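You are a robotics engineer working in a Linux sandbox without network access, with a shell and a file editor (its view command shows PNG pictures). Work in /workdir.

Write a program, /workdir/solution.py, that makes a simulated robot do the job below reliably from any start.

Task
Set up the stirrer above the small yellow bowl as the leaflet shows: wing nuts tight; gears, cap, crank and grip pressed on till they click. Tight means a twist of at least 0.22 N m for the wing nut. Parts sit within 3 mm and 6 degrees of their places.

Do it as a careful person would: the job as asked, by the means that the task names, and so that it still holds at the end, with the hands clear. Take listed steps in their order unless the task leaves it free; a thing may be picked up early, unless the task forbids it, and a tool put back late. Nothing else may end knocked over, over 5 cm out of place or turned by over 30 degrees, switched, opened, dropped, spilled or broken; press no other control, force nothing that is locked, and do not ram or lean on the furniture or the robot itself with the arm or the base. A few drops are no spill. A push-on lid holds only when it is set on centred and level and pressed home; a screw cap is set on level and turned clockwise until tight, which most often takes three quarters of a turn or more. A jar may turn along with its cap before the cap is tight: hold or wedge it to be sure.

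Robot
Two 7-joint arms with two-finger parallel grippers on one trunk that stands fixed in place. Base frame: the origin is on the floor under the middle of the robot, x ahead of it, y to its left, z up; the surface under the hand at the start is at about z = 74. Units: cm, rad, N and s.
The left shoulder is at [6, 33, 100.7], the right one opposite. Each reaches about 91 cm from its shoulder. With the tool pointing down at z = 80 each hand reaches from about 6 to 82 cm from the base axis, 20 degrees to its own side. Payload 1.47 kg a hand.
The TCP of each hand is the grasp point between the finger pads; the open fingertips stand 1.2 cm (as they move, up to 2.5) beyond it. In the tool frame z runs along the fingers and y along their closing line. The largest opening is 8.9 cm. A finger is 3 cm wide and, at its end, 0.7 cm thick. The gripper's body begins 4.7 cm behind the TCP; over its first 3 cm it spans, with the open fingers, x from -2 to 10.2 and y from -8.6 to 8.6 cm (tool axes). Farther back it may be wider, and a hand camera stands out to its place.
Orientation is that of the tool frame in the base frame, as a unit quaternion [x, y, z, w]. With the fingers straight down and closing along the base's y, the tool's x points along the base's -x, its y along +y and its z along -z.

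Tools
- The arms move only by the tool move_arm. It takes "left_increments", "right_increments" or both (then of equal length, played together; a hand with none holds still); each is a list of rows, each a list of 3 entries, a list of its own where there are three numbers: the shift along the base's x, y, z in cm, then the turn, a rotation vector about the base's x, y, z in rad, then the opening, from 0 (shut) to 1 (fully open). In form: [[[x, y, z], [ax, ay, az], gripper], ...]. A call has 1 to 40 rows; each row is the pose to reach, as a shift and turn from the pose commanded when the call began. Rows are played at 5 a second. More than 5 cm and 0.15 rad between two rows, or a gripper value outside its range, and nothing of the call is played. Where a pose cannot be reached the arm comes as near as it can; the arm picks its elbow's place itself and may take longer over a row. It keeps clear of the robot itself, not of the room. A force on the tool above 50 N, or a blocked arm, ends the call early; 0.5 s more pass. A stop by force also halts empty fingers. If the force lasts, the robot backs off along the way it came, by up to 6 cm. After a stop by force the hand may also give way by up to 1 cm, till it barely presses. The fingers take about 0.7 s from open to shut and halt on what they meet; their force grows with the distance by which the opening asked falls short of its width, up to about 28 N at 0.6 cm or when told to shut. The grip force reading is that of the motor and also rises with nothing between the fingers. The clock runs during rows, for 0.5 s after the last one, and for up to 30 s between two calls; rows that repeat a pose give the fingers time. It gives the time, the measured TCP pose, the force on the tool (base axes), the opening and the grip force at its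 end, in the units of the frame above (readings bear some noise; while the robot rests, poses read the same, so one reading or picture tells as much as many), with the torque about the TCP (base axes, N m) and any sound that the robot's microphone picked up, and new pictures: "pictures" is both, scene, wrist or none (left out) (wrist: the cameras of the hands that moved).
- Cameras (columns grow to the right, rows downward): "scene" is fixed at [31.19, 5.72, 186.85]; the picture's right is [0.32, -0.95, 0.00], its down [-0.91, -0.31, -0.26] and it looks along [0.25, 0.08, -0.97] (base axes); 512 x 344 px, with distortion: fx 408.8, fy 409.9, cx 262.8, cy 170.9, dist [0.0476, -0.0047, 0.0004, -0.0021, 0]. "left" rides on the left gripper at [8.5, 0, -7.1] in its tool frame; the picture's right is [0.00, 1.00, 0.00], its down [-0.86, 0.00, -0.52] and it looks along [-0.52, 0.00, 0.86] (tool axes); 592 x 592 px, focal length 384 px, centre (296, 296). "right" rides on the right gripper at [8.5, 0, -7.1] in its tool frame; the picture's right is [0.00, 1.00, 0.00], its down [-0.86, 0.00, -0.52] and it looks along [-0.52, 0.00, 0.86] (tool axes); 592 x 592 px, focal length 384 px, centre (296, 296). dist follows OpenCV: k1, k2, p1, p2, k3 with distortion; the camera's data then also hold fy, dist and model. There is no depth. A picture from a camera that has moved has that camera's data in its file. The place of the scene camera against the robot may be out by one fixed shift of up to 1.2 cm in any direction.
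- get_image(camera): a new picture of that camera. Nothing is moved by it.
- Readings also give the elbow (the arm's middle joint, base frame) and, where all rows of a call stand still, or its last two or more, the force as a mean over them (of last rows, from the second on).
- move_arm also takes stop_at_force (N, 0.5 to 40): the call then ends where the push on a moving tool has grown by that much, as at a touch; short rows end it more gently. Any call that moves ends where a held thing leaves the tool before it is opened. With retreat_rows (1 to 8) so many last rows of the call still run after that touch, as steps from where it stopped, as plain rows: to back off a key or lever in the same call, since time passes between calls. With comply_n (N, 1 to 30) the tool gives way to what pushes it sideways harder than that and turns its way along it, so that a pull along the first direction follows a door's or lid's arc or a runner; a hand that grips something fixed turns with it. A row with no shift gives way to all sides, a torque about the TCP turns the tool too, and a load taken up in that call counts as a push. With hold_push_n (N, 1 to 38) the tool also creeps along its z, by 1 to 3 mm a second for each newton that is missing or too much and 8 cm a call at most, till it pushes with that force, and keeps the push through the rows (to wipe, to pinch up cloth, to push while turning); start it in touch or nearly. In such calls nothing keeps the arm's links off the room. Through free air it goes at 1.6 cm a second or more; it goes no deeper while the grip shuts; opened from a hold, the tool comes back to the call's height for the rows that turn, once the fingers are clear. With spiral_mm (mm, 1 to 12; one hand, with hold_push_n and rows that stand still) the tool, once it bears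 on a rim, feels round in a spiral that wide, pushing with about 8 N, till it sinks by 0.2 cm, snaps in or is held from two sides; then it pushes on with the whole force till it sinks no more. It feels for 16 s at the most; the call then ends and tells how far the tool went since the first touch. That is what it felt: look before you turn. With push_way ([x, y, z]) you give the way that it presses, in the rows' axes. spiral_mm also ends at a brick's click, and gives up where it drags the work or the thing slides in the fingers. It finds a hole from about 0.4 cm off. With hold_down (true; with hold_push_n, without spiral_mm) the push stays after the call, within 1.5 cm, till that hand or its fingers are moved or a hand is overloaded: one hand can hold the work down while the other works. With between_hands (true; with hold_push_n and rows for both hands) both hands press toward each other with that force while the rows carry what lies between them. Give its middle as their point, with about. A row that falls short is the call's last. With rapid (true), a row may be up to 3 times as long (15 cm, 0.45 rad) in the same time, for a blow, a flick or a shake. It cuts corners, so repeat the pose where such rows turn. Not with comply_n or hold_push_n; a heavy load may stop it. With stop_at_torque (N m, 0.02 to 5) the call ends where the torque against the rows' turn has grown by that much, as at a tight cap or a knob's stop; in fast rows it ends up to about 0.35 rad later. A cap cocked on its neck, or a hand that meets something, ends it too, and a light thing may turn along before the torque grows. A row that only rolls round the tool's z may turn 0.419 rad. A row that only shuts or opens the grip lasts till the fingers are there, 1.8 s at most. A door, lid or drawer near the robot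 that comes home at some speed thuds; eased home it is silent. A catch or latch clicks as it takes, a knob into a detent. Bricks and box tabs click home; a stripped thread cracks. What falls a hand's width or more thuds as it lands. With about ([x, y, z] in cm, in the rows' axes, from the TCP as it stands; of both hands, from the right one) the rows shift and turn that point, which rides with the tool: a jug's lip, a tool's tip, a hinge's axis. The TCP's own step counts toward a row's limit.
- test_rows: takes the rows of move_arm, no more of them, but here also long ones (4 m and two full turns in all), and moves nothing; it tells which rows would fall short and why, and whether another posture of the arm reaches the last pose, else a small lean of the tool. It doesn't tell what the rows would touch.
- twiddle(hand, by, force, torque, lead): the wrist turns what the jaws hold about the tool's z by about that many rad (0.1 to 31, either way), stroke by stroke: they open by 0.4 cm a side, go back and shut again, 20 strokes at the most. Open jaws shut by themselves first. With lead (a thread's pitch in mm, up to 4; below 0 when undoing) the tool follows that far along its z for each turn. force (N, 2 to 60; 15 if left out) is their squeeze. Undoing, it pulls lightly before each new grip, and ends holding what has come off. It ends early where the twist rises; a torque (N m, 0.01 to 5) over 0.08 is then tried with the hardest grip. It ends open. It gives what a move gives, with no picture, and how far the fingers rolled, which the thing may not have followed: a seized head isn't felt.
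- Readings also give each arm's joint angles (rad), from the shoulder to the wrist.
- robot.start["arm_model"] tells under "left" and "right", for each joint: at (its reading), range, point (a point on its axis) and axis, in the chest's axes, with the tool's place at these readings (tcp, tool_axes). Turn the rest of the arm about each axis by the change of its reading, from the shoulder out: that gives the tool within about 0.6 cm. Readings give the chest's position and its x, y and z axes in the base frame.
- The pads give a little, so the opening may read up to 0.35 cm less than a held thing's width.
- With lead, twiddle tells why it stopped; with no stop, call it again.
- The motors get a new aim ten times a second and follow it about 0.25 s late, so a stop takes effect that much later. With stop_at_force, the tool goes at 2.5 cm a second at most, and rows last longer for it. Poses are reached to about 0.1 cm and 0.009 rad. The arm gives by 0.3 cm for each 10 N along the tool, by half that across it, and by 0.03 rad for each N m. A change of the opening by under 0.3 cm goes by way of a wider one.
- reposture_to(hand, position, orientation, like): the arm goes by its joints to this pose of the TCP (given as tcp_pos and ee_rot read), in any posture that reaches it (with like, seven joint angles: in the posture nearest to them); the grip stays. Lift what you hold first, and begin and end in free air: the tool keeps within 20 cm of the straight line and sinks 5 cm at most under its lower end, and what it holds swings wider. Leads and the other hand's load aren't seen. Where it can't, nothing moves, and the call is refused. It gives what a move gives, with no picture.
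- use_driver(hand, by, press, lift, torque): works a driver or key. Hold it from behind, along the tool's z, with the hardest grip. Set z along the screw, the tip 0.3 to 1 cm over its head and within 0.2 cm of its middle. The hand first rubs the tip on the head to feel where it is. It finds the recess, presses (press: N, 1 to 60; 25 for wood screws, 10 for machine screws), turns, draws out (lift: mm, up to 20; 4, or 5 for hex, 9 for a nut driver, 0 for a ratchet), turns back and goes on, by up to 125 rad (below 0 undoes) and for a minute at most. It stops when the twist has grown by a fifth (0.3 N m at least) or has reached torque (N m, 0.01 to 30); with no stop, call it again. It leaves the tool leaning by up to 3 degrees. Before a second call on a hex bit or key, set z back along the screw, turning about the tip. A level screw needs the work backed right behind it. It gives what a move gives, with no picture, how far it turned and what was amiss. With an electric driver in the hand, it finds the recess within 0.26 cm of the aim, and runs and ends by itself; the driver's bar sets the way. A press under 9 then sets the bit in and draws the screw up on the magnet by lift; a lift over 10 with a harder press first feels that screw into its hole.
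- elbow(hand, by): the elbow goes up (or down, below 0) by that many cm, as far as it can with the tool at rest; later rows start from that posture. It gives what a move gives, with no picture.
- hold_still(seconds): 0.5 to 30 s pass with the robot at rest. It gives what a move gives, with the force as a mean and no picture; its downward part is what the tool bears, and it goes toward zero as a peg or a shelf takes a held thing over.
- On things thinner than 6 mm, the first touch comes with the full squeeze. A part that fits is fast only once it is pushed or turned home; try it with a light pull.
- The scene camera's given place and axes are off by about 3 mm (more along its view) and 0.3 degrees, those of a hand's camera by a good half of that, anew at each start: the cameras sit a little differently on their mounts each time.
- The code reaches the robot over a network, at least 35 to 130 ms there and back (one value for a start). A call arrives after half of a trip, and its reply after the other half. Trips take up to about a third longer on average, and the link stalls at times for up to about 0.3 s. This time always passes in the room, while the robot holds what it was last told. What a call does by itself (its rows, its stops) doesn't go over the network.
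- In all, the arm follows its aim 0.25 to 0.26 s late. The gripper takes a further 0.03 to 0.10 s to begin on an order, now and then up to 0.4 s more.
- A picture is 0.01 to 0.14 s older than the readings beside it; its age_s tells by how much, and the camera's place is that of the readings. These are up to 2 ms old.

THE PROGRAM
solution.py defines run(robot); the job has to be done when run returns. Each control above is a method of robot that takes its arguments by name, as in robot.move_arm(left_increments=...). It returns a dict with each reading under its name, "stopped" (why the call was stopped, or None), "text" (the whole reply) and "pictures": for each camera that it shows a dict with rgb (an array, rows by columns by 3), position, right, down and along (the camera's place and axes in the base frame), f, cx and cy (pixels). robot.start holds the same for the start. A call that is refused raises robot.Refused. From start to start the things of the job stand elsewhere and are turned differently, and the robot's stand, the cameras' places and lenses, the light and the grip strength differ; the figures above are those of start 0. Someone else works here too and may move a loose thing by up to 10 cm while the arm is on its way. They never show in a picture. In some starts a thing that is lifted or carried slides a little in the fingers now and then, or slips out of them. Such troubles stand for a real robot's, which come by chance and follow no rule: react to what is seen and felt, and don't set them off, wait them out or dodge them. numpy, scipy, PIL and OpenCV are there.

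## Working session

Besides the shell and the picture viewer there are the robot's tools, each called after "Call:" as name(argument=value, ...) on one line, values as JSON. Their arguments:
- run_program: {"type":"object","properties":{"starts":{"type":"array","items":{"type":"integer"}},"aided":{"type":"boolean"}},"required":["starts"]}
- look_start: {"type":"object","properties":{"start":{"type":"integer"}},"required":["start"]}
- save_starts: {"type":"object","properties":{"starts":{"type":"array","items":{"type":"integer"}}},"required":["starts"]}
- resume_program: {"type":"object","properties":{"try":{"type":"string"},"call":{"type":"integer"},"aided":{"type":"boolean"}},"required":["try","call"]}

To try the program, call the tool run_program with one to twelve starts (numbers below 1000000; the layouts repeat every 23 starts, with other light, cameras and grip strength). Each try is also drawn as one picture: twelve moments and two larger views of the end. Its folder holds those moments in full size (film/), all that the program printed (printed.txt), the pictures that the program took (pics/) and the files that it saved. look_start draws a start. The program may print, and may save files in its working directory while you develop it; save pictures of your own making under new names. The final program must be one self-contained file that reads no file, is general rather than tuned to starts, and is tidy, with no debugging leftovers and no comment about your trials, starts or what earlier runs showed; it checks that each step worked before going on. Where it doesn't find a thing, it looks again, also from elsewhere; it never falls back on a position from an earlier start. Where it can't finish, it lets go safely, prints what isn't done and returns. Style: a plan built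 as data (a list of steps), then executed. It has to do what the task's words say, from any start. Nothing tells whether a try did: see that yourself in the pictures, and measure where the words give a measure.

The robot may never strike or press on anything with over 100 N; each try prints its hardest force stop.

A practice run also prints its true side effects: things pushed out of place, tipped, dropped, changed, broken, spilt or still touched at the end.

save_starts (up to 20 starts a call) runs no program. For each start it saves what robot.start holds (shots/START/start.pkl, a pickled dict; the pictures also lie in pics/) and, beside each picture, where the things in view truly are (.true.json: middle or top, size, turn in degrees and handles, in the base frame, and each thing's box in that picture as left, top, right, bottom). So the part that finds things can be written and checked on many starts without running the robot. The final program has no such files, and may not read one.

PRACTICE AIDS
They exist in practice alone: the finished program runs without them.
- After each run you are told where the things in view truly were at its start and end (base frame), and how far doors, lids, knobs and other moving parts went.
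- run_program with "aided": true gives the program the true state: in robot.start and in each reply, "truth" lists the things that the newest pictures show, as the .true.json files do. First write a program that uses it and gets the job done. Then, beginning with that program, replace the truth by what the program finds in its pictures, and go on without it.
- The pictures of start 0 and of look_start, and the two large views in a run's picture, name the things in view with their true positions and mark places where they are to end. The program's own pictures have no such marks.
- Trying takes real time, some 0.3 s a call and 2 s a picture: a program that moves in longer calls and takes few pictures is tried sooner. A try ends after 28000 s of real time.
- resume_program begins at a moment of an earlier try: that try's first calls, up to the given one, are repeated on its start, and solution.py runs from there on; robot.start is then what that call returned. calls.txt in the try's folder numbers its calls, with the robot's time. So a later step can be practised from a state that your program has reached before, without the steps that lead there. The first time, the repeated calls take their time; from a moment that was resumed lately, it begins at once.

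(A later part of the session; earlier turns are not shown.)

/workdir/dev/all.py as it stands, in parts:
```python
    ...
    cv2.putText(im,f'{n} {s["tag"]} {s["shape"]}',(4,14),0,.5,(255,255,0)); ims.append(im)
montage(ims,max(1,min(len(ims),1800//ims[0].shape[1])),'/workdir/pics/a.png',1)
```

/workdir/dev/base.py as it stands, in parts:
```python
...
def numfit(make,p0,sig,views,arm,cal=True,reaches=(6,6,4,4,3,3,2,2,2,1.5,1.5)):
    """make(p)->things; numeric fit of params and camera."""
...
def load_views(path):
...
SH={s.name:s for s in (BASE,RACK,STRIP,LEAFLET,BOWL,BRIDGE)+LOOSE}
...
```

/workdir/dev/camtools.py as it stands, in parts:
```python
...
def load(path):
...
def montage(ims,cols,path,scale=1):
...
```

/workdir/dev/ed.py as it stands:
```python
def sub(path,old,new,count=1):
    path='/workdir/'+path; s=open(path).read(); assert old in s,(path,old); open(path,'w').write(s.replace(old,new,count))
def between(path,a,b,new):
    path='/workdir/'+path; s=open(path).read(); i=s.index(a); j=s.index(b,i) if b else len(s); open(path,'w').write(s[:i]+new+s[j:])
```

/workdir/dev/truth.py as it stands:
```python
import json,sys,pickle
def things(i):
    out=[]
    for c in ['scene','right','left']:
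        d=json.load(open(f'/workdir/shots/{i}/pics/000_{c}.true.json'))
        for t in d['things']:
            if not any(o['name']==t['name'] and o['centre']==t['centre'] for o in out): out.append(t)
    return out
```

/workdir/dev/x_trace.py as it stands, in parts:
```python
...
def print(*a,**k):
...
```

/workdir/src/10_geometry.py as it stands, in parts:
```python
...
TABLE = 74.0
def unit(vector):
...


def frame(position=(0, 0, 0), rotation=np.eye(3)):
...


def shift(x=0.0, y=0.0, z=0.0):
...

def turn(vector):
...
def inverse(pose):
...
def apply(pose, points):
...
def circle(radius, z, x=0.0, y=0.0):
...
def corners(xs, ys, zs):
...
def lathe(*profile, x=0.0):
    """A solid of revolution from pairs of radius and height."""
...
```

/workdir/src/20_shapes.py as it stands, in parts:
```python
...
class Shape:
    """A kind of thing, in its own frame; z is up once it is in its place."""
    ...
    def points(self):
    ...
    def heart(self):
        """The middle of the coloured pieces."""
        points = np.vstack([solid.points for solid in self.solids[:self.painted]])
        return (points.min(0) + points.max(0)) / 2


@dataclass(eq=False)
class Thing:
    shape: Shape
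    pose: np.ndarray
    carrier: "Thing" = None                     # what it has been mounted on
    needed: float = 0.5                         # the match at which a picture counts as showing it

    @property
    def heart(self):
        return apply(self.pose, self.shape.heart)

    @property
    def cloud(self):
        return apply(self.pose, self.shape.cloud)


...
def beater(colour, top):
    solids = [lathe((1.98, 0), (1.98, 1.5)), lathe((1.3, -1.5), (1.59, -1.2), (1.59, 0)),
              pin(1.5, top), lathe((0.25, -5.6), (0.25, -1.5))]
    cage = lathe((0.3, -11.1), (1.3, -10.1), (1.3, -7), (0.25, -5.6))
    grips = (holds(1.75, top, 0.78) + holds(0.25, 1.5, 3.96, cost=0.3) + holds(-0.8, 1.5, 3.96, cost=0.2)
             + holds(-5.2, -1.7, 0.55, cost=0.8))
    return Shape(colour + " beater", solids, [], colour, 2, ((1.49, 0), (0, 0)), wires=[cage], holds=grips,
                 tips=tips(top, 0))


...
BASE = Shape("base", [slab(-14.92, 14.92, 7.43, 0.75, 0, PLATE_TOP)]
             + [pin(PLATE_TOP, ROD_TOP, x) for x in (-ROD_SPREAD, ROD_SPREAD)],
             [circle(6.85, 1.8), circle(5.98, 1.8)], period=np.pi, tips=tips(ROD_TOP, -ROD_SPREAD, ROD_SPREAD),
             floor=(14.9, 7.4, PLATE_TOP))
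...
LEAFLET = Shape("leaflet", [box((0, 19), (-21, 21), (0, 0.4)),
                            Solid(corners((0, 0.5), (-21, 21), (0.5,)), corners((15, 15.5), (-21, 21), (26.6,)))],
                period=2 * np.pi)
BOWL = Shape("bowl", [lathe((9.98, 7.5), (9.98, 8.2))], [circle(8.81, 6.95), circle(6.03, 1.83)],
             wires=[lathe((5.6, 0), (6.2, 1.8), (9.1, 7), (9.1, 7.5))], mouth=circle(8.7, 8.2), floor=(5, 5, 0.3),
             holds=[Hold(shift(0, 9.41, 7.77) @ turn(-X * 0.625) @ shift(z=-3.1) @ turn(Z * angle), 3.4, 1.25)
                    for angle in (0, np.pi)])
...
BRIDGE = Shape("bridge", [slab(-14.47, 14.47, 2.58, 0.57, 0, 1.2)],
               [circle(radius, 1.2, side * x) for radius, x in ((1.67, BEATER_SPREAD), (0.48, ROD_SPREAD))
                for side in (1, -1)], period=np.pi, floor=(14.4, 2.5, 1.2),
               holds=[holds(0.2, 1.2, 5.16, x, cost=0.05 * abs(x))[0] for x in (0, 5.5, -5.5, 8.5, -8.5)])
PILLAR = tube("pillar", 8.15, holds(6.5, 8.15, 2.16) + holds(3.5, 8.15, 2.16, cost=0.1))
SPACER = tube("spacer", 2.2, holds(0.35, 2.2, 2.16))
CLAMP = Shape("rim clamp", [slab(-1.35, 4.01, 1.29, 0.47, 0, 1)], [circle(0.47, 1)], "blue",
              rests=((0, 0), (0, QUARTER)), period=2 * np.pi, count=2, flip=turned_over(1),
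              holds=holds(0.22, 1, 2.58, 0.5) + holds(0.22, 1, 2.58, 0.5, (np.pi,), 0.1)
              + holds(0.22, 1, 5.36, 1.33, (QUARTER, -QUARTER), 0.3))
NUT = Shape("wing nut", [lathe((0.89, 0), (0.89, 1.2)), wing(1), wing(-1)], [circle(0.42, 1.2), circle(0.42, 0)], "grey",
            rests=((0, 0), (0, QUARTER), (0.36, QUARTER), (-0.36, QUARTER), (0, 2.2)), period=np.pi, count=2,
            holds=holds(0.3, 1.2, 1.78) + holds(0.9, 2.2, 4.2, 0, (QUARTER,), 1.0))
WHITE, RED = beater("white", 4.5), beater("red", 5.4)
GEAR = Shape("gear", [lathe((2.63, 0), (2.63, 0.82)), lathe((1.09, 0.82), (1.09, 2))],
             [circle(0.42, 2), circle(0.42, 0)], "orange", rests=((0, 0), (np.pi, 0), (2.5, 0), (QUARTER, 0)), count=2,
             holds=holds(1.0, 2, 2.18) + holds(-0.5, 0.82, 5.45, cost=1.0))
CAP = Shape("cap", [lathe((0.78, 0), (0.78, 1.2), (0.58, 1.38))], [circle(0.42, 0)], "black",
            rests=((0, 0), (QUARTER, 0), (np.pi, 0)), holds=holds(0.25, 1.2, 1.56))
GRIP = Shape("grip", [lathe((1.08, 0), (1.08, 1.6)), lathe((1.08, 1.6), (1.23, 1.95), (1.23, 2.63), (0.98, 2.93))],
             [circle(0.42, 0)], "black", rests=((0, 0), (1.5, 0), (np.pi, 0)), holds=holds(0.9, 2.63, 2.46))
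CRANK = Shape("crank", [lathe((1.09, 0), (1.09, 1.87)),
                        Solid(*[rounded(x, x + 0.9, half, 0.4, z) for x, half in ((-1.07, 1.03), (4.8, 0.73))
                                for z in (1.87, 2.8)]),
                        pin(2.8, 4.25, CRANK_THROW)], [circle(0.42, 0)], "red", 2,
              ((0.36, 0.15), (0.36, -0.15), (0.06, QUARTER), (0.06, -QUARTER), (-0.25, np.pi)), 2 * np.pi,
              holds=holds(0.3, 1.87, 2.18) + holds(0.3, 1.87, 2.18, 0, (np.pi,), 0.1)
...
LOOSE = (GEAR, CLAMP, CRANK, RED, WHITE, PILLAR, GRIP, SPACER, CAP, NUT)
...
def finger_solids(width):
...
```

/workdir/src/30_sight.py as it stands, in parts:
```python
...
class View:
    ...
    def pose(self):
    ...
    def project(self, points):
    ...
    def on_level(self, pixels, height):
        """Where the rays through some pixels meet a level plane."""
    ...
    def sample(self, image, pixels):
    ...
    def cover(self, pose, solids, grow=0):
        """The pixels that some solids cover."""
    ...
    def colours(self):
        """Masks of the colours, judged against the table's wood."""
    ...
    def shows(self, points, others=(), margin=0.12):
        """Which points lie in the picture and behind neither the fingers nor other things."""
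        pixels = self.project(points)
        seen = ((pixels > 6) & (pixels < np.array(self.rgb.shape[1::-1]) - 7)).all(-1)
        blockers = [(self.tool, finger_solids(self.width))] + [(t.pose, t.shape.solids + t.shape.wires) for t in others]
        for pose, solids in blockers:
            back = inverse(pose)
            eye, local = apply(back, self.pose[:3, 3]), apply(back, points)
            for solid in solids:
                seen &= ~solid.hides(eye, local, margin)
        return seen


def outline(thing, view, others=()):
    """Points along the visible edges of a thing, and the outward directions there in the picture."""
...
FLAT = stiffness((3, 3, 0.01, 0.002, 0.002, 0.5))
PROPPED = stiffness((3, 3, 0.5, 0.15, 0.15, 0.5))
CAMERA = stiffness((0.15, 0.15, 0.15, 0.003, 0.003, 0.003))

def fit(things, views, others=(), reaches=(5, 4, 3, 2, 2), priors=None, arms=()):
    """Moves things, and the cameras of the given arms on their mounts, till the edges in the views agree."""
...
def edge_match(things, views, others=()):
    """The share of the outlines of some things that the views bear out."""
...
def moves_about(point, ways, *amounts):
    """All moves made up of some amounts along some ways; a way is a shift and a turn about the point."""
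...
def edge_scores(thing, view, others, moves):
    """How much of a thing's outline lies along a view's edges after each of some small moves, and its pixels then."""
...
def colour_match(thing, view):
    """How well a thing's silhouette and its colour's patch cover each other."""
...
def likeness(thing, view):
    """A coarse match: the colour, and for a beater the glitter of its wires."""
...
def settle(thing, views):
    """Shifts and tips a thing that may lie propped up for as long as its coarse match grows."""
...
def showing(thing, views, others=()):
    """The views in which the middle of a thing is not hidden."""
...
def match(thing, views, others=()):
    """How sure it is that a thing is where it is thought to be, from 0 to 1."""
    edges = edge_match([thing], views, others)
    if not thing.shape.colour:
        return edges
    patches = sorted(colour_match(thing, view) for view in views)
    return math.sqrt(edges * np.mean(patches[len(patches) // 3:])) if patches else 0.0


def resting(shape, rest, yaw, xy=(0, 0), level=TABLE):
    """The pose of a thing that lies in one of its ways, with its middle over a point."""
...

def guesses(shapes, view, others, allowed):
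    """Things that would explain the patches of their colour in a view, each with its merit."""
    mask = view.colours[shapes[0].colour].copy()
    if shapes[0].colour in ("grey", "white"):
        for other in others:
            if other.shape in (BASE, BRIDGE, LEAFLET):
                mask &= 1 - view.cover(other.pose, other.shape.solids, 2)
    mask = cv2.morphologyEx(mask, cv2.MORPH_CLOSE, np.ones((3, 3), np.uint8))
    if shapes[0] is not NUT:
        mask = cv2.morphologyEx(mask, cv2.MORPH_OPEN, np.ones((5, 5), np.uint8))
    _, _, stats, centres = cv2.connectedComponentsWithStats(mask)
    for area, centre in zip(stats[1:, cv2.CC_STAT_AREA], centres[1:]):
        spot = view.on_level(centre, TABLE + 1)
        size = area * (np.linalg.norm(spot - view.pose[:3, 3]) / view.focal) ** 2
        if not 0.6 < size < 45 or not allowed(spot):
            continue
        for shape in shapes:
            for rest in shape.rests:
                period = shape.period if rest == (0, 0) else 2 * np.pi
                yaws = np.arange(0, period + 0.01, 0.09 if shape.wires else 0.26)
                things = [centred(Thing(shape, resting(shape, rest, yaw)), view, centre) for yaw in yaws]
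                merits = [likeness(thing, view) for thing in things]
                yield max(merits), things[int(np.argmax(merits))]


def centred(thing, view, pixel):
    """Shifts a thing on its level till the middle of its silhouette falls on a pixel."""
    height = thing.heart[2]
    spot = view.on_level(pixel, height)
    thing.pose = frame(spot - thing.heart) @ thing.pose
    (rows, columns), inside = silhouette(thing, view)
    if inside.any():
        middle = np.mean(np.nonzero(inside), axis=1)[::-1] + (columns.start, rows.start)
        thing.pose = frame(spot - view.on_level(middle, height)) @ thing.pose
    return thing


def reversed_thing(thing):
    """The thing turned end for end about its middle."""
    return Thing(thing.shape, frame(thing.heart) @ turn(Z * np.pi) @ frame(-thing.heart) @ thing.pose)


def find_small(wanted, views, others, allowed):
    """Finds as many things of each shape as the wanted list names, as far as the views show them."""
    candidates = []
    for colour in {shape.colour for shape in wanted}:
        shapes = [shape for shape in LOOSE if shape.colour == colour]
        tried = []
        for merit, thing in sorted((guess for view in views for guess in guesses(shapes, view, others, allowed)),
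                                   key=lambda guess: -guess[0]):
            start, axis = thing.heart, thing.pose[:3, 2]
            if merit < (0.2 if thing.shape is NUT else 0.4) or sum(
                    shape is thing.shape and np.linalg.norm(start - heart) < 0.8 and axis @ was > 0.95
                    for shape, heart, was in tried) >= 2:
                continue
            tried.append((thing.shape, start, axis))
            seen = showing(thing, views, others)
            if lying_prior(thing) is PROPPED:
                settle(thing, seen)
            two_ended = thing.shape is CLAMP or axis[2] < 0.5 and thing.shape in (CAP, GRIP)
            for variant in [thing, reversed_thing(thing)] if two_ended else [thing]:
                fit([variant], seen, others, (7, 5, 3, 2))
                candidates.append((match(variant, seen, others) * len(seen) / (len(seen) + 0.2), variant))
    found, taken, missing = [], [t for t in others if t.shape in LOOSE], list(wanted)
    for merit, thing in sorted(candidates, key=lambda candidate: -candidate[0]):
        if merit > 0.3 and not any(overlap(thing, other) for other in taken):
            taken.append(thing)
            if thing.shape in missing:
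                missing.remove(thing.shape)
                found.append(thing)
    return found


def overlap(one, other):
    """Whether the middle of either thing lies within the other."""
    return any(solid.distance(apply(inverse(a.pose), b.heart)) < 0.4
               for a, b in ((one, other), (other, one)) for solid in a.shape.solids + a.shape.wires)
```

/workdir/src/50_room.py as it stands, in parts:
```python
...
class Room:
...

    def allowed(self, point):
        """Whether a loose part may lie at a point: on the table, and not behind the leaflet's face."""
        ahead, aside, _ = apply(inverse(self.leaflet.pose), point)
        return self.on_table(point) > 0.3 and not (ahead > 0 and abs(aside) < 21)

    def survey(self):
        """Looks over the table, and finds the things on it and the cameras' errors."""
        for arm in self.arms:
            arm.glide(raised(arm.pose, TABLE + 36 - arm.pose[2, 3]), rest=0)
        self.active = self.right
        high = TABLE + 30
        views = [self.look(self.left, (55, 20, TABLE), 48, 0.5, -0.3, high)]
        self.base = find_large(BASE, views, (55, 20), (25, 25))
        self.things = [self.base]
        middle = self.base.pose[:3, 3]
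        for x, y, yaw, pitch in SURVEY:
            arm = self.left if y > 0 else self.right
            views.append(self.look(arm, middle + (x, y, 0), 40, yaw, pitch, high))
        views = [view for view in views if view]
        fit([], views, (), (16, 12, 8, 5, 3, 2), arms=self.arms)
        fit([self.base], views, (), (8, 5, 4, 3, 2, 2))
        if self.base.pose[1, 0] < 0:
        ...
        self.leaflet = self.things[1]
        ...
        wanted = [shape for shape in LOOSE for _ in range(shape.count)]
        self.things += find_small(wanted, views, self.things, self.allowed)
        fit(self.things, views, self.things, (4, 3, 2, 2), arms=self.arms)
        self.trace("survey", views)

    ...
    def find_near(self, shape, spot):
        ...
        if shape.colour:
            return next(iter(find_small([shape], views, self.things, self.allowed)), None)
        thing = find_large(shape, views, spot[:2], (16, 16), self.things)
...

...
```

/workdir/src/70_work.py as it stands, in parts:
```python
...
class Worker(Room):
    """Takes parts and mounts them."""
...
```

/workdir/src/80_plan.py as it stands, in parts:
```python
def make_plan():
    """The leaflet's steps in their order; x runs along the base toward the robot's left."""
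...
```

```bash
cd /workdir; export PYTHONPATH=dev; cat > /tmp/e2.py <<'E'
from ed import *
S='src/30_sight.py'
between(S,'def guesses(','def centred','''def yaws_for(shape, rest):
    """The turns about the plumb line that have to be tried for a thing that lies in one of its ways."""
    period = shape.period if not any(np.sin(rest).round(2)) else 2 * np.pi
    return np.arange(0, period + 0.01, min(0.6 / np.linalg.norm(shape.points - shape.heart, axis=1).max() + 0.03, 0.3))


def patch_guesses(shapes, view, others, spots):
    """Things on the table that would explain the patches of their colour in a view, each with its merit."""
    mask = view.colours[shapes[0].colour].copy()
    if shapes[0].colour in ("grey", "white"):
        for other in others:
            if other.shape in (BASE, BRIDGE, LEAFLET):
                mask &= 1 - view.cover(other.pose, other.shape.solids, 2)
    mask = cv2.morphologyEx(mask, cv2.MORPH_CLOSE, np.ones((3, 3), np.uint8))
    if shapes[0] is not NUT:
        mask = cv2.morphologyEx(mask, cv2.MORPH_OPEN, np.ones((5, 5), np.uint8))
    _, _, stats, centres = cv2.connectedComponentsWithStats(mask)
    for area, centre in zip(stats[1:, cv2.CC_STAT_AREA], centres[1:]):
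        spot = view.on_level(centre, TABLE + 1)
        size = area * (np.linalg.norm(spot - view.pose[:3, 3]) / view.focal) ** 2
        if not 0.6 < size < 45 or np.abs(spots - spot)[:, :2].max(1).min() > 0.5:
            continue
        for shape in shapes:
            for rest in shape.rests:
                things = [centred(Thing(shape, resting(shape, rest, yaw)), view, centre) for yaw in yaws_for(shape, rest)]
                merit, thing = max(((likeness(thing, view), thing) for thing in things), key=lambda guess: guess[0])
                if merit > (0.2 if shape is NUT else 0.4):
                    yield merit, thing


def coloured_spots(shape, rest, views, others, spots):
    """Spots over which the views show the colour of a thing that may lie there: the likeliest, well apart."""
    hearts = spots + Z * (Thing(shape, resting(shape, rest, 0)).heart[2] - TABLE)
    shares, counts = np.zeros(len(spots)), np.full(len(spots), 0.3)
    patches = [view.sample(cv2.GaussianBlur(1.0 * view.colours[shape.colour], (0, 0), 3.5),
                           np.resize(view.project(hearts), (len(spots) // 100 + 1, 100, 2))).ravel()[:len(spots)]
               for view in views]
    some = np.flatnonzero(np.max(patches, axis=0) > 0.3)
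    for view, patch in zip(views, patches):
        seen = some[view.shows(hearts[some], others)]
        shares[seen], counts[seen] = shares[seen] + patch[seen], counts[seen] + 1
    votes = shares / counts
    while votes.max() > (0.22 if shape is NUT else 0.4):
        spot = spots[votes.argmax()]
        votes[np.abs(spots - spot).max(1) < 1.2] = 0
        yield spot


def edge_guesses(shape, views, others, spots):
    """Things that would explain the edges round the spots with their colour, each with its merit."""
    span = np.linspace(-1, 1, 11)
    moves = moves_about(np.zeros(3), np.eye(6)[:2], span, span)
    for rest in shape.rests:
        guesses = []
        for spot in itertools.islice(coloured_spots(shape, rest, views, others, spots), 150):
            things = [Thing(shape, resting(shape, rest, yaw, spot[:2], spot[2])) for yaw in yaws_for(shape, rest)]
            near = sorted(showing(things[0], views, others), key=lambda view: np.linalg.norm(view.pose[:3, 3] - spot))
            scores = np.zeros((len(things), len(moves)))
            for row, thing in zip(scores, things):
                sums, pixels = zip(*[edge_scores(thing, view, (), moves) for view in near[:3]]) if near else ((), ())
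                row += sum(sums) / (sum(some.shape[1] for some in pixels) + 20)
            k, move = np.unravel_index(scores.argmax(), scores.shape)
            guesses.append((scores.max(), Thing(shape, moves[move] @ things[k].pose)))
        yield from sorted(guesses, key=lambda guess: -guess[0])[:8]


''')
between(S,'def reversed_thing','def overlap','''def reversed_thing(thing):
    """The thing turned end for end about its middle."""
    return Thing(thing.shape, frame(thing.heart) @ turn(Z * np.pi) @ frame(-thing.heart) @ thing.pose)


def refined(guesses, views, others):
    """Fits of the best guesses, as they lie flat and, if they are long, as they may be propped up."""
    tried = []
    for _, guess in sorted(guesses, key=lambda guess: -guess[0]):
        shape, axis, seen = guess.shape, guess.pose[:3, 2], showing(guess, views, others)
        if sum(other.shape is shape and np.linalg.norm(guess.heart - other.heart) < 0.8 and axis @ other.pose[:3, 2] > 0.95
               for other in tried) >= 2:
            continue
        tried.append(guess)
        variants = [(Thing(shape, guess.pose), FLAT)]
        if shape is CLAMP or abs(axis[2]) < 0.5 and shape in (CAP, GRIP):
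            variants.append((reversed_thing(guess), FLAT))
        if len(seen) > 1 and (shape in (RED, WHITE, CRANK) or shape is PILLAR and abs(axis[2]) < 0.5):
            variants.append((Thing(shape, guess.pose), PROPPED))
            settle(variants[-1][0], seen)
        for thing, prior in variants:
            fit([thing], seen, others, (7, 5, 3, 2), [prior])
            thing.merit = match(thing, seen, others) * len(seen) / (len(seen) + 0.2) - 0.06 * (prior is PROPPED)
            yield thing


def chosen(candidates, wanted, others, least):
    """The best of some candidates that stay clear of each other, as far as they are wanted."""
    found, taken, missing = [], [thing for thing in others if thing.shape in LOOSE], list(wanted)
    for thing in sorted(candidates, key=lambda thing: -thing.merit):
        if thing.merit > least and not any(overlap(thing, other) for other in taken):
            taken.append(thing)
            if thing.shape in missing:
                missing.remove(thing.shape)
                found.append(thing)
    return found, missing


def find_small(wanted, views, others, spots):
    """Finds as many things of each shape as the wanted list names, as far as the views show them on some spots."""
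    candidates = []
    for colour in {shape.colour for shape in wanted}:
        shapes = [shape for shape in LOOSE if shape.colour == colour]
        candidates += refined([guess for view in views for guess in patch_guesses(shapes, view, others, spots)], views, others)
    sure, missing = chosen(candidates, wanted, others, SURE)
    for shape in set(missing):
        candidates += refined(edge_guesses(shape, views, others + sure, spots), views, others)
    return chosen(candidates, wanted, others, 0.3)[0]


''')
sub(S,"CAMERA = stiffness","SURE = 0.5              # a match that leaves no doubt\nCAMERA = stiffness")
S='src/20_shapes.py'
sub(S,'''    needed: float = 0.5                         # the match at which a picture counts as showing it
''','''    merit: float = 0.0                          # how well the pictures in which it was found showed it
    doubts: int = 0                             # how often it was found again where it had seemed not to be
''')
S='src/50_room.py'
between(S,'    def allowed(','    def survey','''    def spots(self):
        """Where a loose part may lie: on the table, but not behind the leaflet's face, or on a flat thing."""
        spots = corners(np.arange(14, 116, 0.5), np.arange(-90, 120, 0.5), (TABLE,))
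        ahead, aside, _ = apply(inverse(self.leaflet.pose), spots).T
        within = (spots[:, :2] @ self.table_edges[:, :2].T + self.table_edges[:, 2]).max(1) < 1.2
        spots = [spots[within & ((ahead < 0) | (np.abs(aside) > 21))]]
        for thing in self.things:
            if thing.shape.floor:
                length, width, height = thing.shape.floor
                spots.append(apply(thing.pose, corners(np.arange(-length, length, 0.5), np.arange(-width, width, 0.5), (height,))))
        return np.vstack(spots)

''')
sub(S,"self.things, self.allowed)\n        fit","self.things, self.spots())\n        fit")
sub(S,"find_small([shape], views, self.things, self.allowed)","find_small([shape], views, self.things, self.spots())")
E
python /tmp/e2.py; cat > dev/t_det.py <<'E'
exec(open('/workdir/dev/base.py').read())
from truth import things as truth
import time
NM={'stirrer base':BASE,'small folding bowl':BOWL,'stirrer bridge':BRIDGE,'long pillar':PILLAR,'short spacer':SPACER,'rim clamp':CLAMP,'wing nut':NUT,'beater gear':GEAR,'spindle cap':CAP,'red beater':RED,'white beater':WHITE,'stirrer crank':CRANK,'crank grip':GRIP}
def centre(t): P=t.shape.points; return apply(t.pose,(P.min(0)+P.max(0))/2)
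def detect(i,V,A):
    robot=types.SimpleNamespace(start=pickle.load(open(f'/workdir/shots/{i}/start.pkl','rb')))
    w=Worker(robot,make_plan()); it=iter(V); w.look=lambda *a,**k:next(it,None)
    for a in w.arms: a.glide=lambda *a,**k:None
    w.arms=[A['left'],A['right']]
    for a in w.arms: a.glide=lambda *a,**k:None; a.pose=np.eye(4)
    w.survey(); return w
if __name__=='__main__':
  for i in map(int,sys.argv[1:]):
    V,A=survey(i); V=[v for v in V if v.tag=='s']; t0=time.time()
    T=detect(i,V,A).things; b=T[0].pose[:2,3]
    s=f'{i} {time.time()-t0:.0f}s n={len(T)} '+' '.join(f'{t.shape.name[:2]}{100*t.merit:.0f}'+(f'L{np.degrees(np.arccos(min(t.pose[2,2],1))):.0f}' if t.pose[2,2]<.8 else '') for t in T if t.shape in LOOSE and (t.merit<.55 or t.pose[2,2]<.8 and not(t.shape in(RED,WHITE) and abs(t.pose[2,2]-.08)<.01)))
    E=[]
    for g in truth(i):
        if g['name'] not in NM: continue
        c=[centre(t)-g['centre'] for t in T if t.shape is NM[g['name']]]
        e=min(c,key=np.linalg.norm) if c else np.ones(3)*99
        if np.linalg.norm(e)>.27: s+=f' !{g["name"]}{e.round(2)}'
    print(s,flush=True)
    pickle.dump([(t.shape.name,t.pose) for t in T],open(f'/workdir/pics/det{i}.pkl','wb'))
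E
export OMP_NUM_THREADS=1 OPENBLAS_NUM_THREADS=1; (timeout 570 python dev/t_det.py 0 2 4 6 8 10 12 14 16 18 20 22 > /tmp/a.txt 2>&1 &  timeout 570 python dev/t_det.py 15 1 3 5 7 9 11 13 17 19 21 > /tmp/b.txt 2>&1; wait); cat /tmp/a.txt /tmp/b.txt
```

```text
Traceback (most recent call last):
  File "/workdir/dev/t_det.py", line 1, in <module>
    exec(open('/workdir/dev/base.py').read())
    ~~~~^^^^^^^^^^^^^^^^^^^^^^^^^^^^^^^^^^^^^
  File "<string>", line 3, in <module>
  File "/workdir/src/00_head.py", line 8, in <module>
    import cv2
ModuleNotFoundError: No module named 'cv2'
Traceback (most recent call last):
  File "/workdir/dev/t_det.py", line 1, in <module>
    exec(open('/workdir/dev/base.py').read())
    ~~~~^^^^^^^^^^^^^^^^^^^^^^^^^^^^^^^^^^^^^
  File "<string>", line 3, in <module>
  File "/workdir/src/00_head.py", line 8, in <module>
    import cv2
ModuleNotFoundError: No module named 'cv2'
```

```bash
cd /workdir; export OMP_NUM_THREADS=1 OPENBLAS_NUM_THREADS=1; (timeout 570 python dev/t_det.py 0 2 4 6 8 10 12 14 16 18 20 22 > /tmp/a.txt 2>&1 &  timeout 570 python dev/t_det.py 15 1 3 5 7 9 11 13 17 19 21 > /tmp/b.txt 2>&1; wait); cat /tmp/a.txt /tmp/b.txt
```

```text
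0 101s n=21 re55L85 wi52 wi48 gr44
2 28s n=21 wi54 re53 !red beater[ 0.34 -0.24 -0.  ] !white beater[0.3  0.05 0.04]
4 26s n=21 wi55 re52L86 !red beater[-0.16  0.08 -0.32]
6 153s n=21 ge52 wh51L85 wi43 wi41 !red beater[-0.07 -0.28  0.19] !white beater[-0.19  0.17 -0.45]
8 27s n=21  !white beater[-0.27 -0.06  0.05]
10 28s n=21 cr67L90 wi53 re53L85 wi51
12 114s n=21 re55L85 wi54 wi35L90 !red beater[-0.04  0.18 -0.41] !wing nut[14.63 26.88 -0.  ]
15 107s n=21 wi55 wi53 re53L85 wh47L85
1 155s n=21 pi79L90 wi51 re51L85 wi50 wh49L86 !white beater[ 0.12 -0.16  0.18]
3 92s n=21 wi53 wi48 !red beater[ 0.13 -0.21  0.18]
5 122s n=21 cr70L90 wi51 re50L85 wi44 !red beater[-0.09 -0.22  0.19]
7 36s n=21  !white beater[ 0.27 -0.13  0.15]
9 36s n=21 wh57L89 re55L85 wi53 !red beater[-0.28  0.04  0.18]
```

```bash
cd /workdir; export OMP_NUM_THREADS=1 OPENBLAS_NUM_THREADS=1; sed -i 's/(1.3, -10.1), (1.3, -7)/(1.1, -10.1), (1.3, -7)/; s/((1.49, 0), (0, 0))/((1.485, 0), (0, 0))/' src/20_shapes.py; sed -i 's/^SURE = 0.5 /SURE = 0.42/' src/30_sight.py; cat > dev/crop.py <<'E'
"""crop.py pkl x y z [colour] : crops round a point in all views"""
exec(open('/workdir/dev/base.py').read())
V,A=load_views(sys.argv[1]) if '/' in sys.argv[1] else survey(int(sys.argv[1])); p=np.array(sys.argv[2:5],float); ims=[]; H=int(os.environ.get('H',45))
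for k,v in enumerate(V):
    u=v.project(p)
    if (u>15).all() and (u<575).all() and len(ims)<10:
        c=u.astype(int).clip(H,591-H); sl=np.s_[c[1]-H:c[1]+H,c[0]-H:c[0]+H]
        for im in [v.rgb[sl]]+([v.rgb[sl]*.5+127*v.colours[sys.argv[5]][sl][...,None]*np.array([0,1,0])] if len(sys.argv)>5 else []):
            im=cv2.resize(im.astype(np.uint8),(270,270),interpolation=cv2.INTER_CUBIC); cv2.putText(im,f'v{k}',(4,14),0,.5,(255,255,0)); ims.append(im)
montage(ims,min(len(ims),6),'/workdir/pics/a.png',1)
E
python - <<'E'
exec(open('/workdir/dev/base.py').read())
from truth import things
print([(t['name'],t['centre']) for t in things(12) if 'nut' in t['name'] or 'base' in t['name']],[(n,p[:3,3]) for n,p in pickle.load(open('/workdir/pics/det12.pkl','rb')) if 'nut' in n])
print([(n,p[:3,3]) for n,p in pickle.load(open('/workdir/pics/det0.pkl','rb')) if 'grip' in n])
E
```

```text
[('stirrer base', [55.0, 15.0, 81.7]), ('wing nut', [34.4, -36.4, 75.1]), ('wing nut', [49.0, -9.5, 75.1])] [('wing nut', array([49.027, -9.525, 73.998])), ('wing nut', array([48.952, 29.642, 76.31 ]))]
[('grip', array([ 40.329, -33.495,  74.   ]))]
```

```bash
cd /workdir; export OMP_NUM_THREADS=1 OPENBLAS_NUM_THREADS=1; python dev/crop.py 12 34.4 -36.4 75 grey; cp pics/a.png pics/b.png; python dev/crop.py 0 40.3 -33.5 75.5 black;  python - <<'E'
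import cv2,numpy as np
A=[cv2.imread('/workdir/pics/b.png'),cv2.imread('/workdir/pics/a.png')]; w=max(a.shape[1] for a in A)
cv2.imwrite('/workdir/pics/a.png',np.vstack([np.pad(a[:270],((0,0),(0,w-a.shape[1]),(0,0))) for a in A]))
E
```

```text
(no output)
```

View /workdir/pics/a.png

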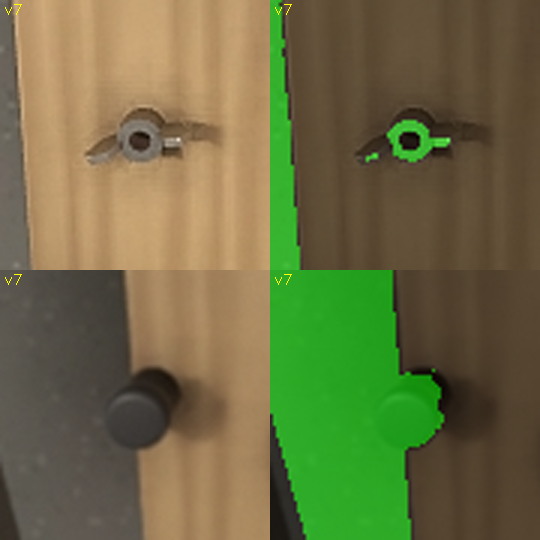

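```bash
cd /workdir; export OMP_NUM_THREADS=1 OPENBLAS_NUM_THREADS=1; PYTHONPATH=dev python - <<'E'
from ed import *
S='src/30_sight.py'
sub(S,'''    return math.sqrt(edges * np.mean(patches[len(patches) // 3:])) if patches else 0.0''','''    trust = 0.25 if thing.shape is NUT else 0.5     # bright metal mirrors what is round it
    return edges ** (1 - trust) * np.mean(patches[len(patches) // 3:]) ** trust if patches else 0.0''')
E
python -m cProfile -o /tmp/p.prof dev/t_det.py 0; python -c "
import pstats; pstats.Stats('/tmp/p.prof').sort_stats('cumtime').print_stats(32)" | awk 'NR>6{print $1,$2,$4,$6}' | sed 's,/workdir/src/,,' | cut -c1-100
```

```text
0 45s n=21 re55L85 wi48 wi47 gr44
   
ncalls tottime cumtime filename:lineno(function)
405/1 0.008 45.428 {built-in
1 0.000 45.428 dev/t_det.py:1(<module>)
1 0.000 44.815 dev/t_det.py:6(detect)
1 0.001 44.807 50_room.py:166(survey)
1 0.001 39.815 30_sight.py:459(find_small)
594 0.011 32.605 30_sight.py:426(refined)
22755 1.196 18.221 30_sight.py:87(shows)
14907 1.746 17.913 30_sight.py:100(outline)
596 0.264 17.179 30_sight.py:182(fit)
602249 6.750 15.136 10_geometry.py:89(hides)
58816/58479 0.034 11.238 {built-in
25 0.044 10.873 30_sight.py:391(edge_guesses)
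869 0.019 7.450 30_sight.py:283(showing)
565 0.119 7.059 30_sight.py:349(patch_guesses)
377291 0.293 4.711 10_geometry.py:25(inverse)
41838 0.799 4.657 30_sight.py:241(silhouette)
4167 0.322 4.542 30_sight.py:231(edge_scores)
2199881 4.540 4.540 {method
157841 1.238 4.275 30_sight.py:26(project)
10830 0.217 4.079 30_sight.py:159(edge_equations)
587 0.006 3.490 30_sight.py:289(match)
23009 0.038 3.369 30_sight.py:261(likeness)
24949 0.214 3.322 30_sight.py:254(colour_match)
16889 0.168 3.259 30_sight.py:409(centred)
587 0.010 3.136 30_sight.py:215(edge_match)
835846 2.599 2.698 10_geometry.py:29(apply)
37157 0.029 2.625 {built-in
17920 0.010 2.593 30_sight.py:368(<genexpr>)
   
   
```

```bash
cd /workdir; export OMP_NUM_THREADS=1 OPENBLAS_NUM_THREADS=1; PYTHONPATH=dev python - <<'E'
from ed import *
S='src/30_sight.py'
between(S,'        blockers = [(self.tool','        for pose, solids in blockers','''        blockers = [(self.tool, finger_solids(self.width))]
        if len(others) and seen.any():
            eye, middle = self.pose[:3, 3], points.mean(0)
            aside = np.linalg.norm(np.cross([other.heart - eye for other in others], unit(middle - eye)), axis=1)
            aside -= np.linalg.norm(points - middle, axis=1).max() + margin
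            blockers += [(other.pose, other.shape.solids + other.shape.wires)
                         for other, distance in zip(others, aside) if distance < other.shape.radius]
''')
sub(S,"min(0.6 / np.linalg.norm(shape.points - shape.heart, axis=1).max() + 0.03, 0.3)","min(0.6 / shape.radius + 0.03, 0.3)")
S='src/20_shapes.py'
sub(S,'''        return (points.min(0) + points.max(0)) / 2

''','''        return (points.min(0) + points.max(0)) / 2

    @functools.cached_property
    def radius(self):
        return np.linalg.norm(self.points - self.heart, axis=1).max()

''')
E
(timeout 570 python dev/t_det.py 0 2 4 6 8 10 12 14 16 18 20 22 > /tmp/a.txt 2>&1 &  timeout 570 python dev/t_det.py 15 1 3 5 7 9 11 13 17 19 21 > /tmp/b.txt 2>&1; wait); cat /tmp/a.txt /tmp/b.txt
```

```text
0 28s n=21 re55L85 wi48 wi47 gr44
2 23s n=21 wi55 wi54 re53 !red beater[ 0.34 -0.24 -0.  ] !white beater[ 0.29  0.01 -0.1 ]
4 22s n=21 re53L86 wi52 wi51 !red beater[-0.18  0.1  -0.36]
6 82s n=21 re55L85 ge52 wh45L89 wi36 wi36 !white beater[-0.15  0.01 -0.23]
8 24s n=21  !white beater[-0.26 -0.04 -0.1 ]
10 20s n=21 cr67L90 re53L85 wi51 wi49
12 83s n=21 wi53 wi33L90 !red beater[-0.27  0.14 -0.57] !wing nut[14.63 26.88 -0.  ]
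14 80s n=21 cr70L90 wh50L85 re48L85 wi46 wi40
16 22s n=21 re54L85 wi51 wi48
18 27s n=21 re51L85 wi50 wi48
20 82s n=21 re55L85 wh52L85 wi52 wi48 !long pillar[ 0.28  0.19 -1.02] !white beater[-0.3   0.03 -0.22]
15 30s n=21 wi55 re54L80 wh50L79 !red beater[ 0.22  0.18 -0.07] !white beater[ 0.34  0.17 -0.31]
1 21s n=21 pi79L90 wi51 re51L85 wi50 wh49L87
3 23s n=21 wi49 wi45
5 26s n=21 cr70L90 re52L85 wi48 wi43
7 26s n=21 wi54
9 20s n=21 wh57L89 wi55
11 25s n=21 wi55 re54L85 wh53L85
13 22s n=21 wi50
17 24s n=21 pi79L90 wi53 wh53L85 re52L85 wi45 !white beater[0.33 0.05 0.1 ]
19 20s n=21 wi54
21 26s n=21 cr68L90 wh54L91 re48L85 wi48 !red beater[-0.17 -0.35  0.04] !white beater[ 0.06  0.25 -0.48]
```

```bash
cd /workdir; export OMP_NUM_THREADS=1 OPENBLAS_NUM_THREADS=1; cat > dev/v_det.py <<'E'
"""v_det.py layout:name ... : detected outlines in the survey views"""
exec(open('/workdir/dev/base.py').read())
ims=[]; H=int(os.environ.get('H',75)); N=int(os.environ.get('N',2))
for a in sys.argv[1:]:
    i,name=a.split(':'); V,A=survey(int(i)); V=[v for v in V if v.tag=='s']; T=[Thing(SH[n],p) for n,p in pickle.load(open(f'/workdir/pics/det{i}.pkl','rb'))]
    fit([],V,(),(16,12,8,5,3,2),arms=list(A.values())); P=[t.pose for t in T]; fit(T,V,T,(4,3,2),arms=list(A.values()))
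    for t in [t for t in T if t.shape.name.startswith(name)]:
      for v in sorted(showing(t,V,T),key=lambda v:np.linalg.norm(v.pose[:3,3]-t.heart))[:N]:
        c=v.project(apply(t.pose,t.shape.points.mean(0))).astype(int).clip(H,591-H); sc=380/(2*H)
        im=cv2.resize(v.rgb[c[1]-H:c[1]+H,c[0]-H:c[0]+H].astype(np.uint8),(380,380),interpolation=cv2.INTER_CUBIC)
        for u,w in (v.project(outline(t,v,T)[0])-c+H+.5)*sc-.5: cv2.circle(im,(int(round(u)),int(round(w))),1,(0,255,0),-1)
        cv2.putText(im,f'{a} e{edge_match([t],[v],T):.2f} c{colour_match(t,v):.2f}',(4,14),0,.5,(255,255,0)); ims.append(im)
montage(ims,min(4,len(ims)),'/workdir/pics/a.png',1)
E
python dev/v_det.py 15:red 15:white 12:red 14:red 6:white 20:white
```

```text
(no output)
```

View /workdir/pics/a.png

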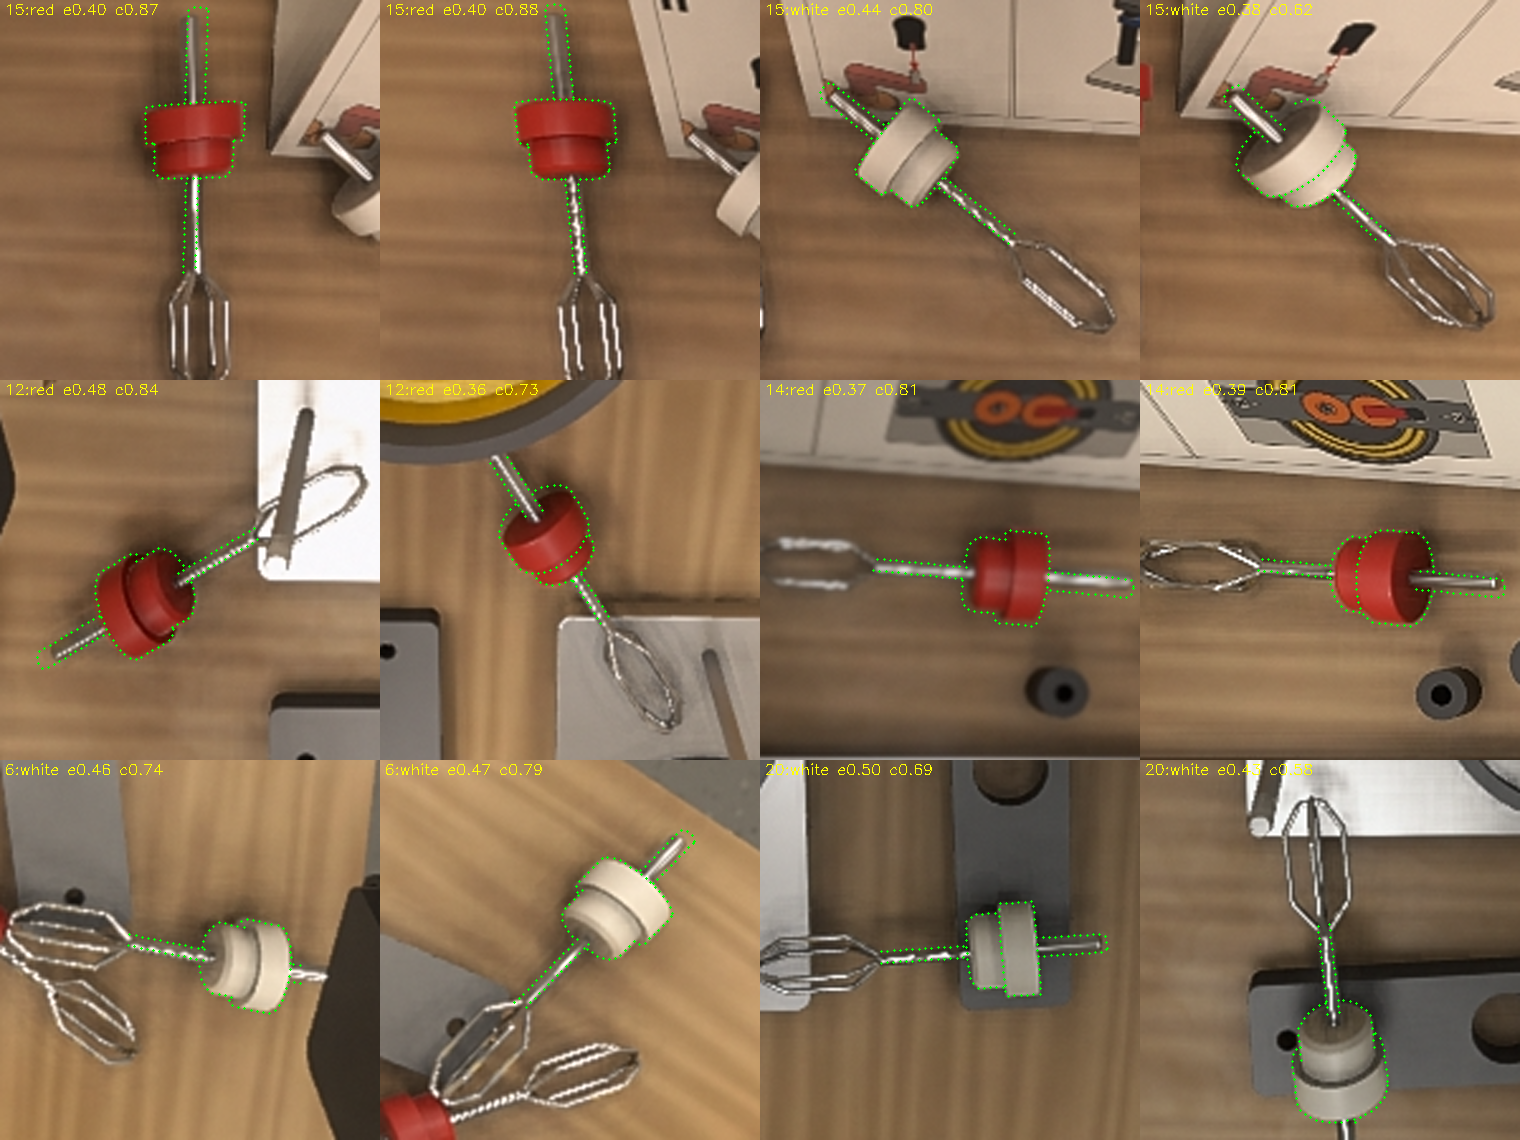

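```bash
cd /workdir; export OMP_NUM_THREADS=1 OPENBLAS_NUM_THREADS=1; cat > dev/m9.py <<'E'
exec(open('/workdir/dev/base.py').read())
for i,name in [(i,n) for i in map(int,sys.argv[1:]) for n in('red','white')]:
    V,A=survey(i); T=[Thing(SH[n],p) for n,p in pickle.load(open(f'/workdir/pics/det{i}.pkl','rb'))]
    S=[v for v in V if v.tag=='s']; fit([],S,(),(16,12,8,5,3,2),arms=list(A.values())); fit(T,S,T,(4,3,2),arms=list(A.values()))
    t=[t for t in T if t.shape.name.startswith(name)][0]; W=showing(t,V,T)
    for v in W: v.others=[o for o in T if o is not t]
    yaw=math.atan2(t.pose[1,2],t.pose[0,2])
    def make(p):
        x,y,yw,R,H,r,L,top,rs,rsh=p
        sh=Shape('b',[lathe((R,0),(R,H)),lathe((r-.29,-L),(r,-L+.3),(r,0)),lathe((rs,H),(rs,top-.1),(rs-.1,top)),lathe((rsh,-5.6),(rsh,-L))])
        return [Thing(sh,shift(x,y,TABLE+2*.996)@turn(Z*yw)@turn(Y*1.485))]
    p0=[*t.pose[:2,3],yaw,1.95,1.5,1.59,1.5,5.4 if name=='red' else 4.5,.39,.25]
    sys.stdout=open(os.devnull,'w'); p,s=numfit(make,p0,[1,1,.1,.2,.2,.2,.2,.3,.1,.1],W,W[0].arm,cal=False,reaches=(4,4,3,3,2,2,1.5,1.5)); sys.stdout=sys.__stdout__
    print(i,name,len(W),p[3:].round(2),flush=True)
E
python dev/m9.py 1 5 7 10 13 14 16
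```

```text
1 red 2 [1.93 1.38 1.54 1.4  5.29 0.23 0.03]
1 white 6 [1.99 1.38 1.61 1.41 4.4  0.13 0.09]
5 red 4 [1.9  1.42 1.51 1.37 5.26 0.36 0.14]
5 white 3 [1.98 1.48 1.62 1.34 4.39 0.16 0.15]
7 red 3 [1.93 1.4  1.58 1.34 5.24 0.25 0.25]
7 white 5 [1.99 1.39 1.62 1.35 4.35 0.37 0.23]
10 red 5 [1.91 1.41 1.55 1.36 5.2  0.35 0.11]
10 white 4 [1.98 1.42 1.62 1.39 4.31 0.23 0.23]
13 red 4 [1.95 1.39 1.59 1.37 5.26 0.3  0.2 ]
13 white 7 [1.98 1.39 1.6  1.4  4.33 0.4  0.09]
14 red 6 [1.89 1.37 1.52 1.39 5.17 0.16 0.15]
14 white 5 [1.99 1.39 1.62 1.38 4.28 0.3  0.14]
16 red 3 [1.94 1.33 1.62 1.39 5.21 0.3  0.12]
16 white 4 [1.98 1.38 1.61 1.4  4.41 0.15 0.11]
```

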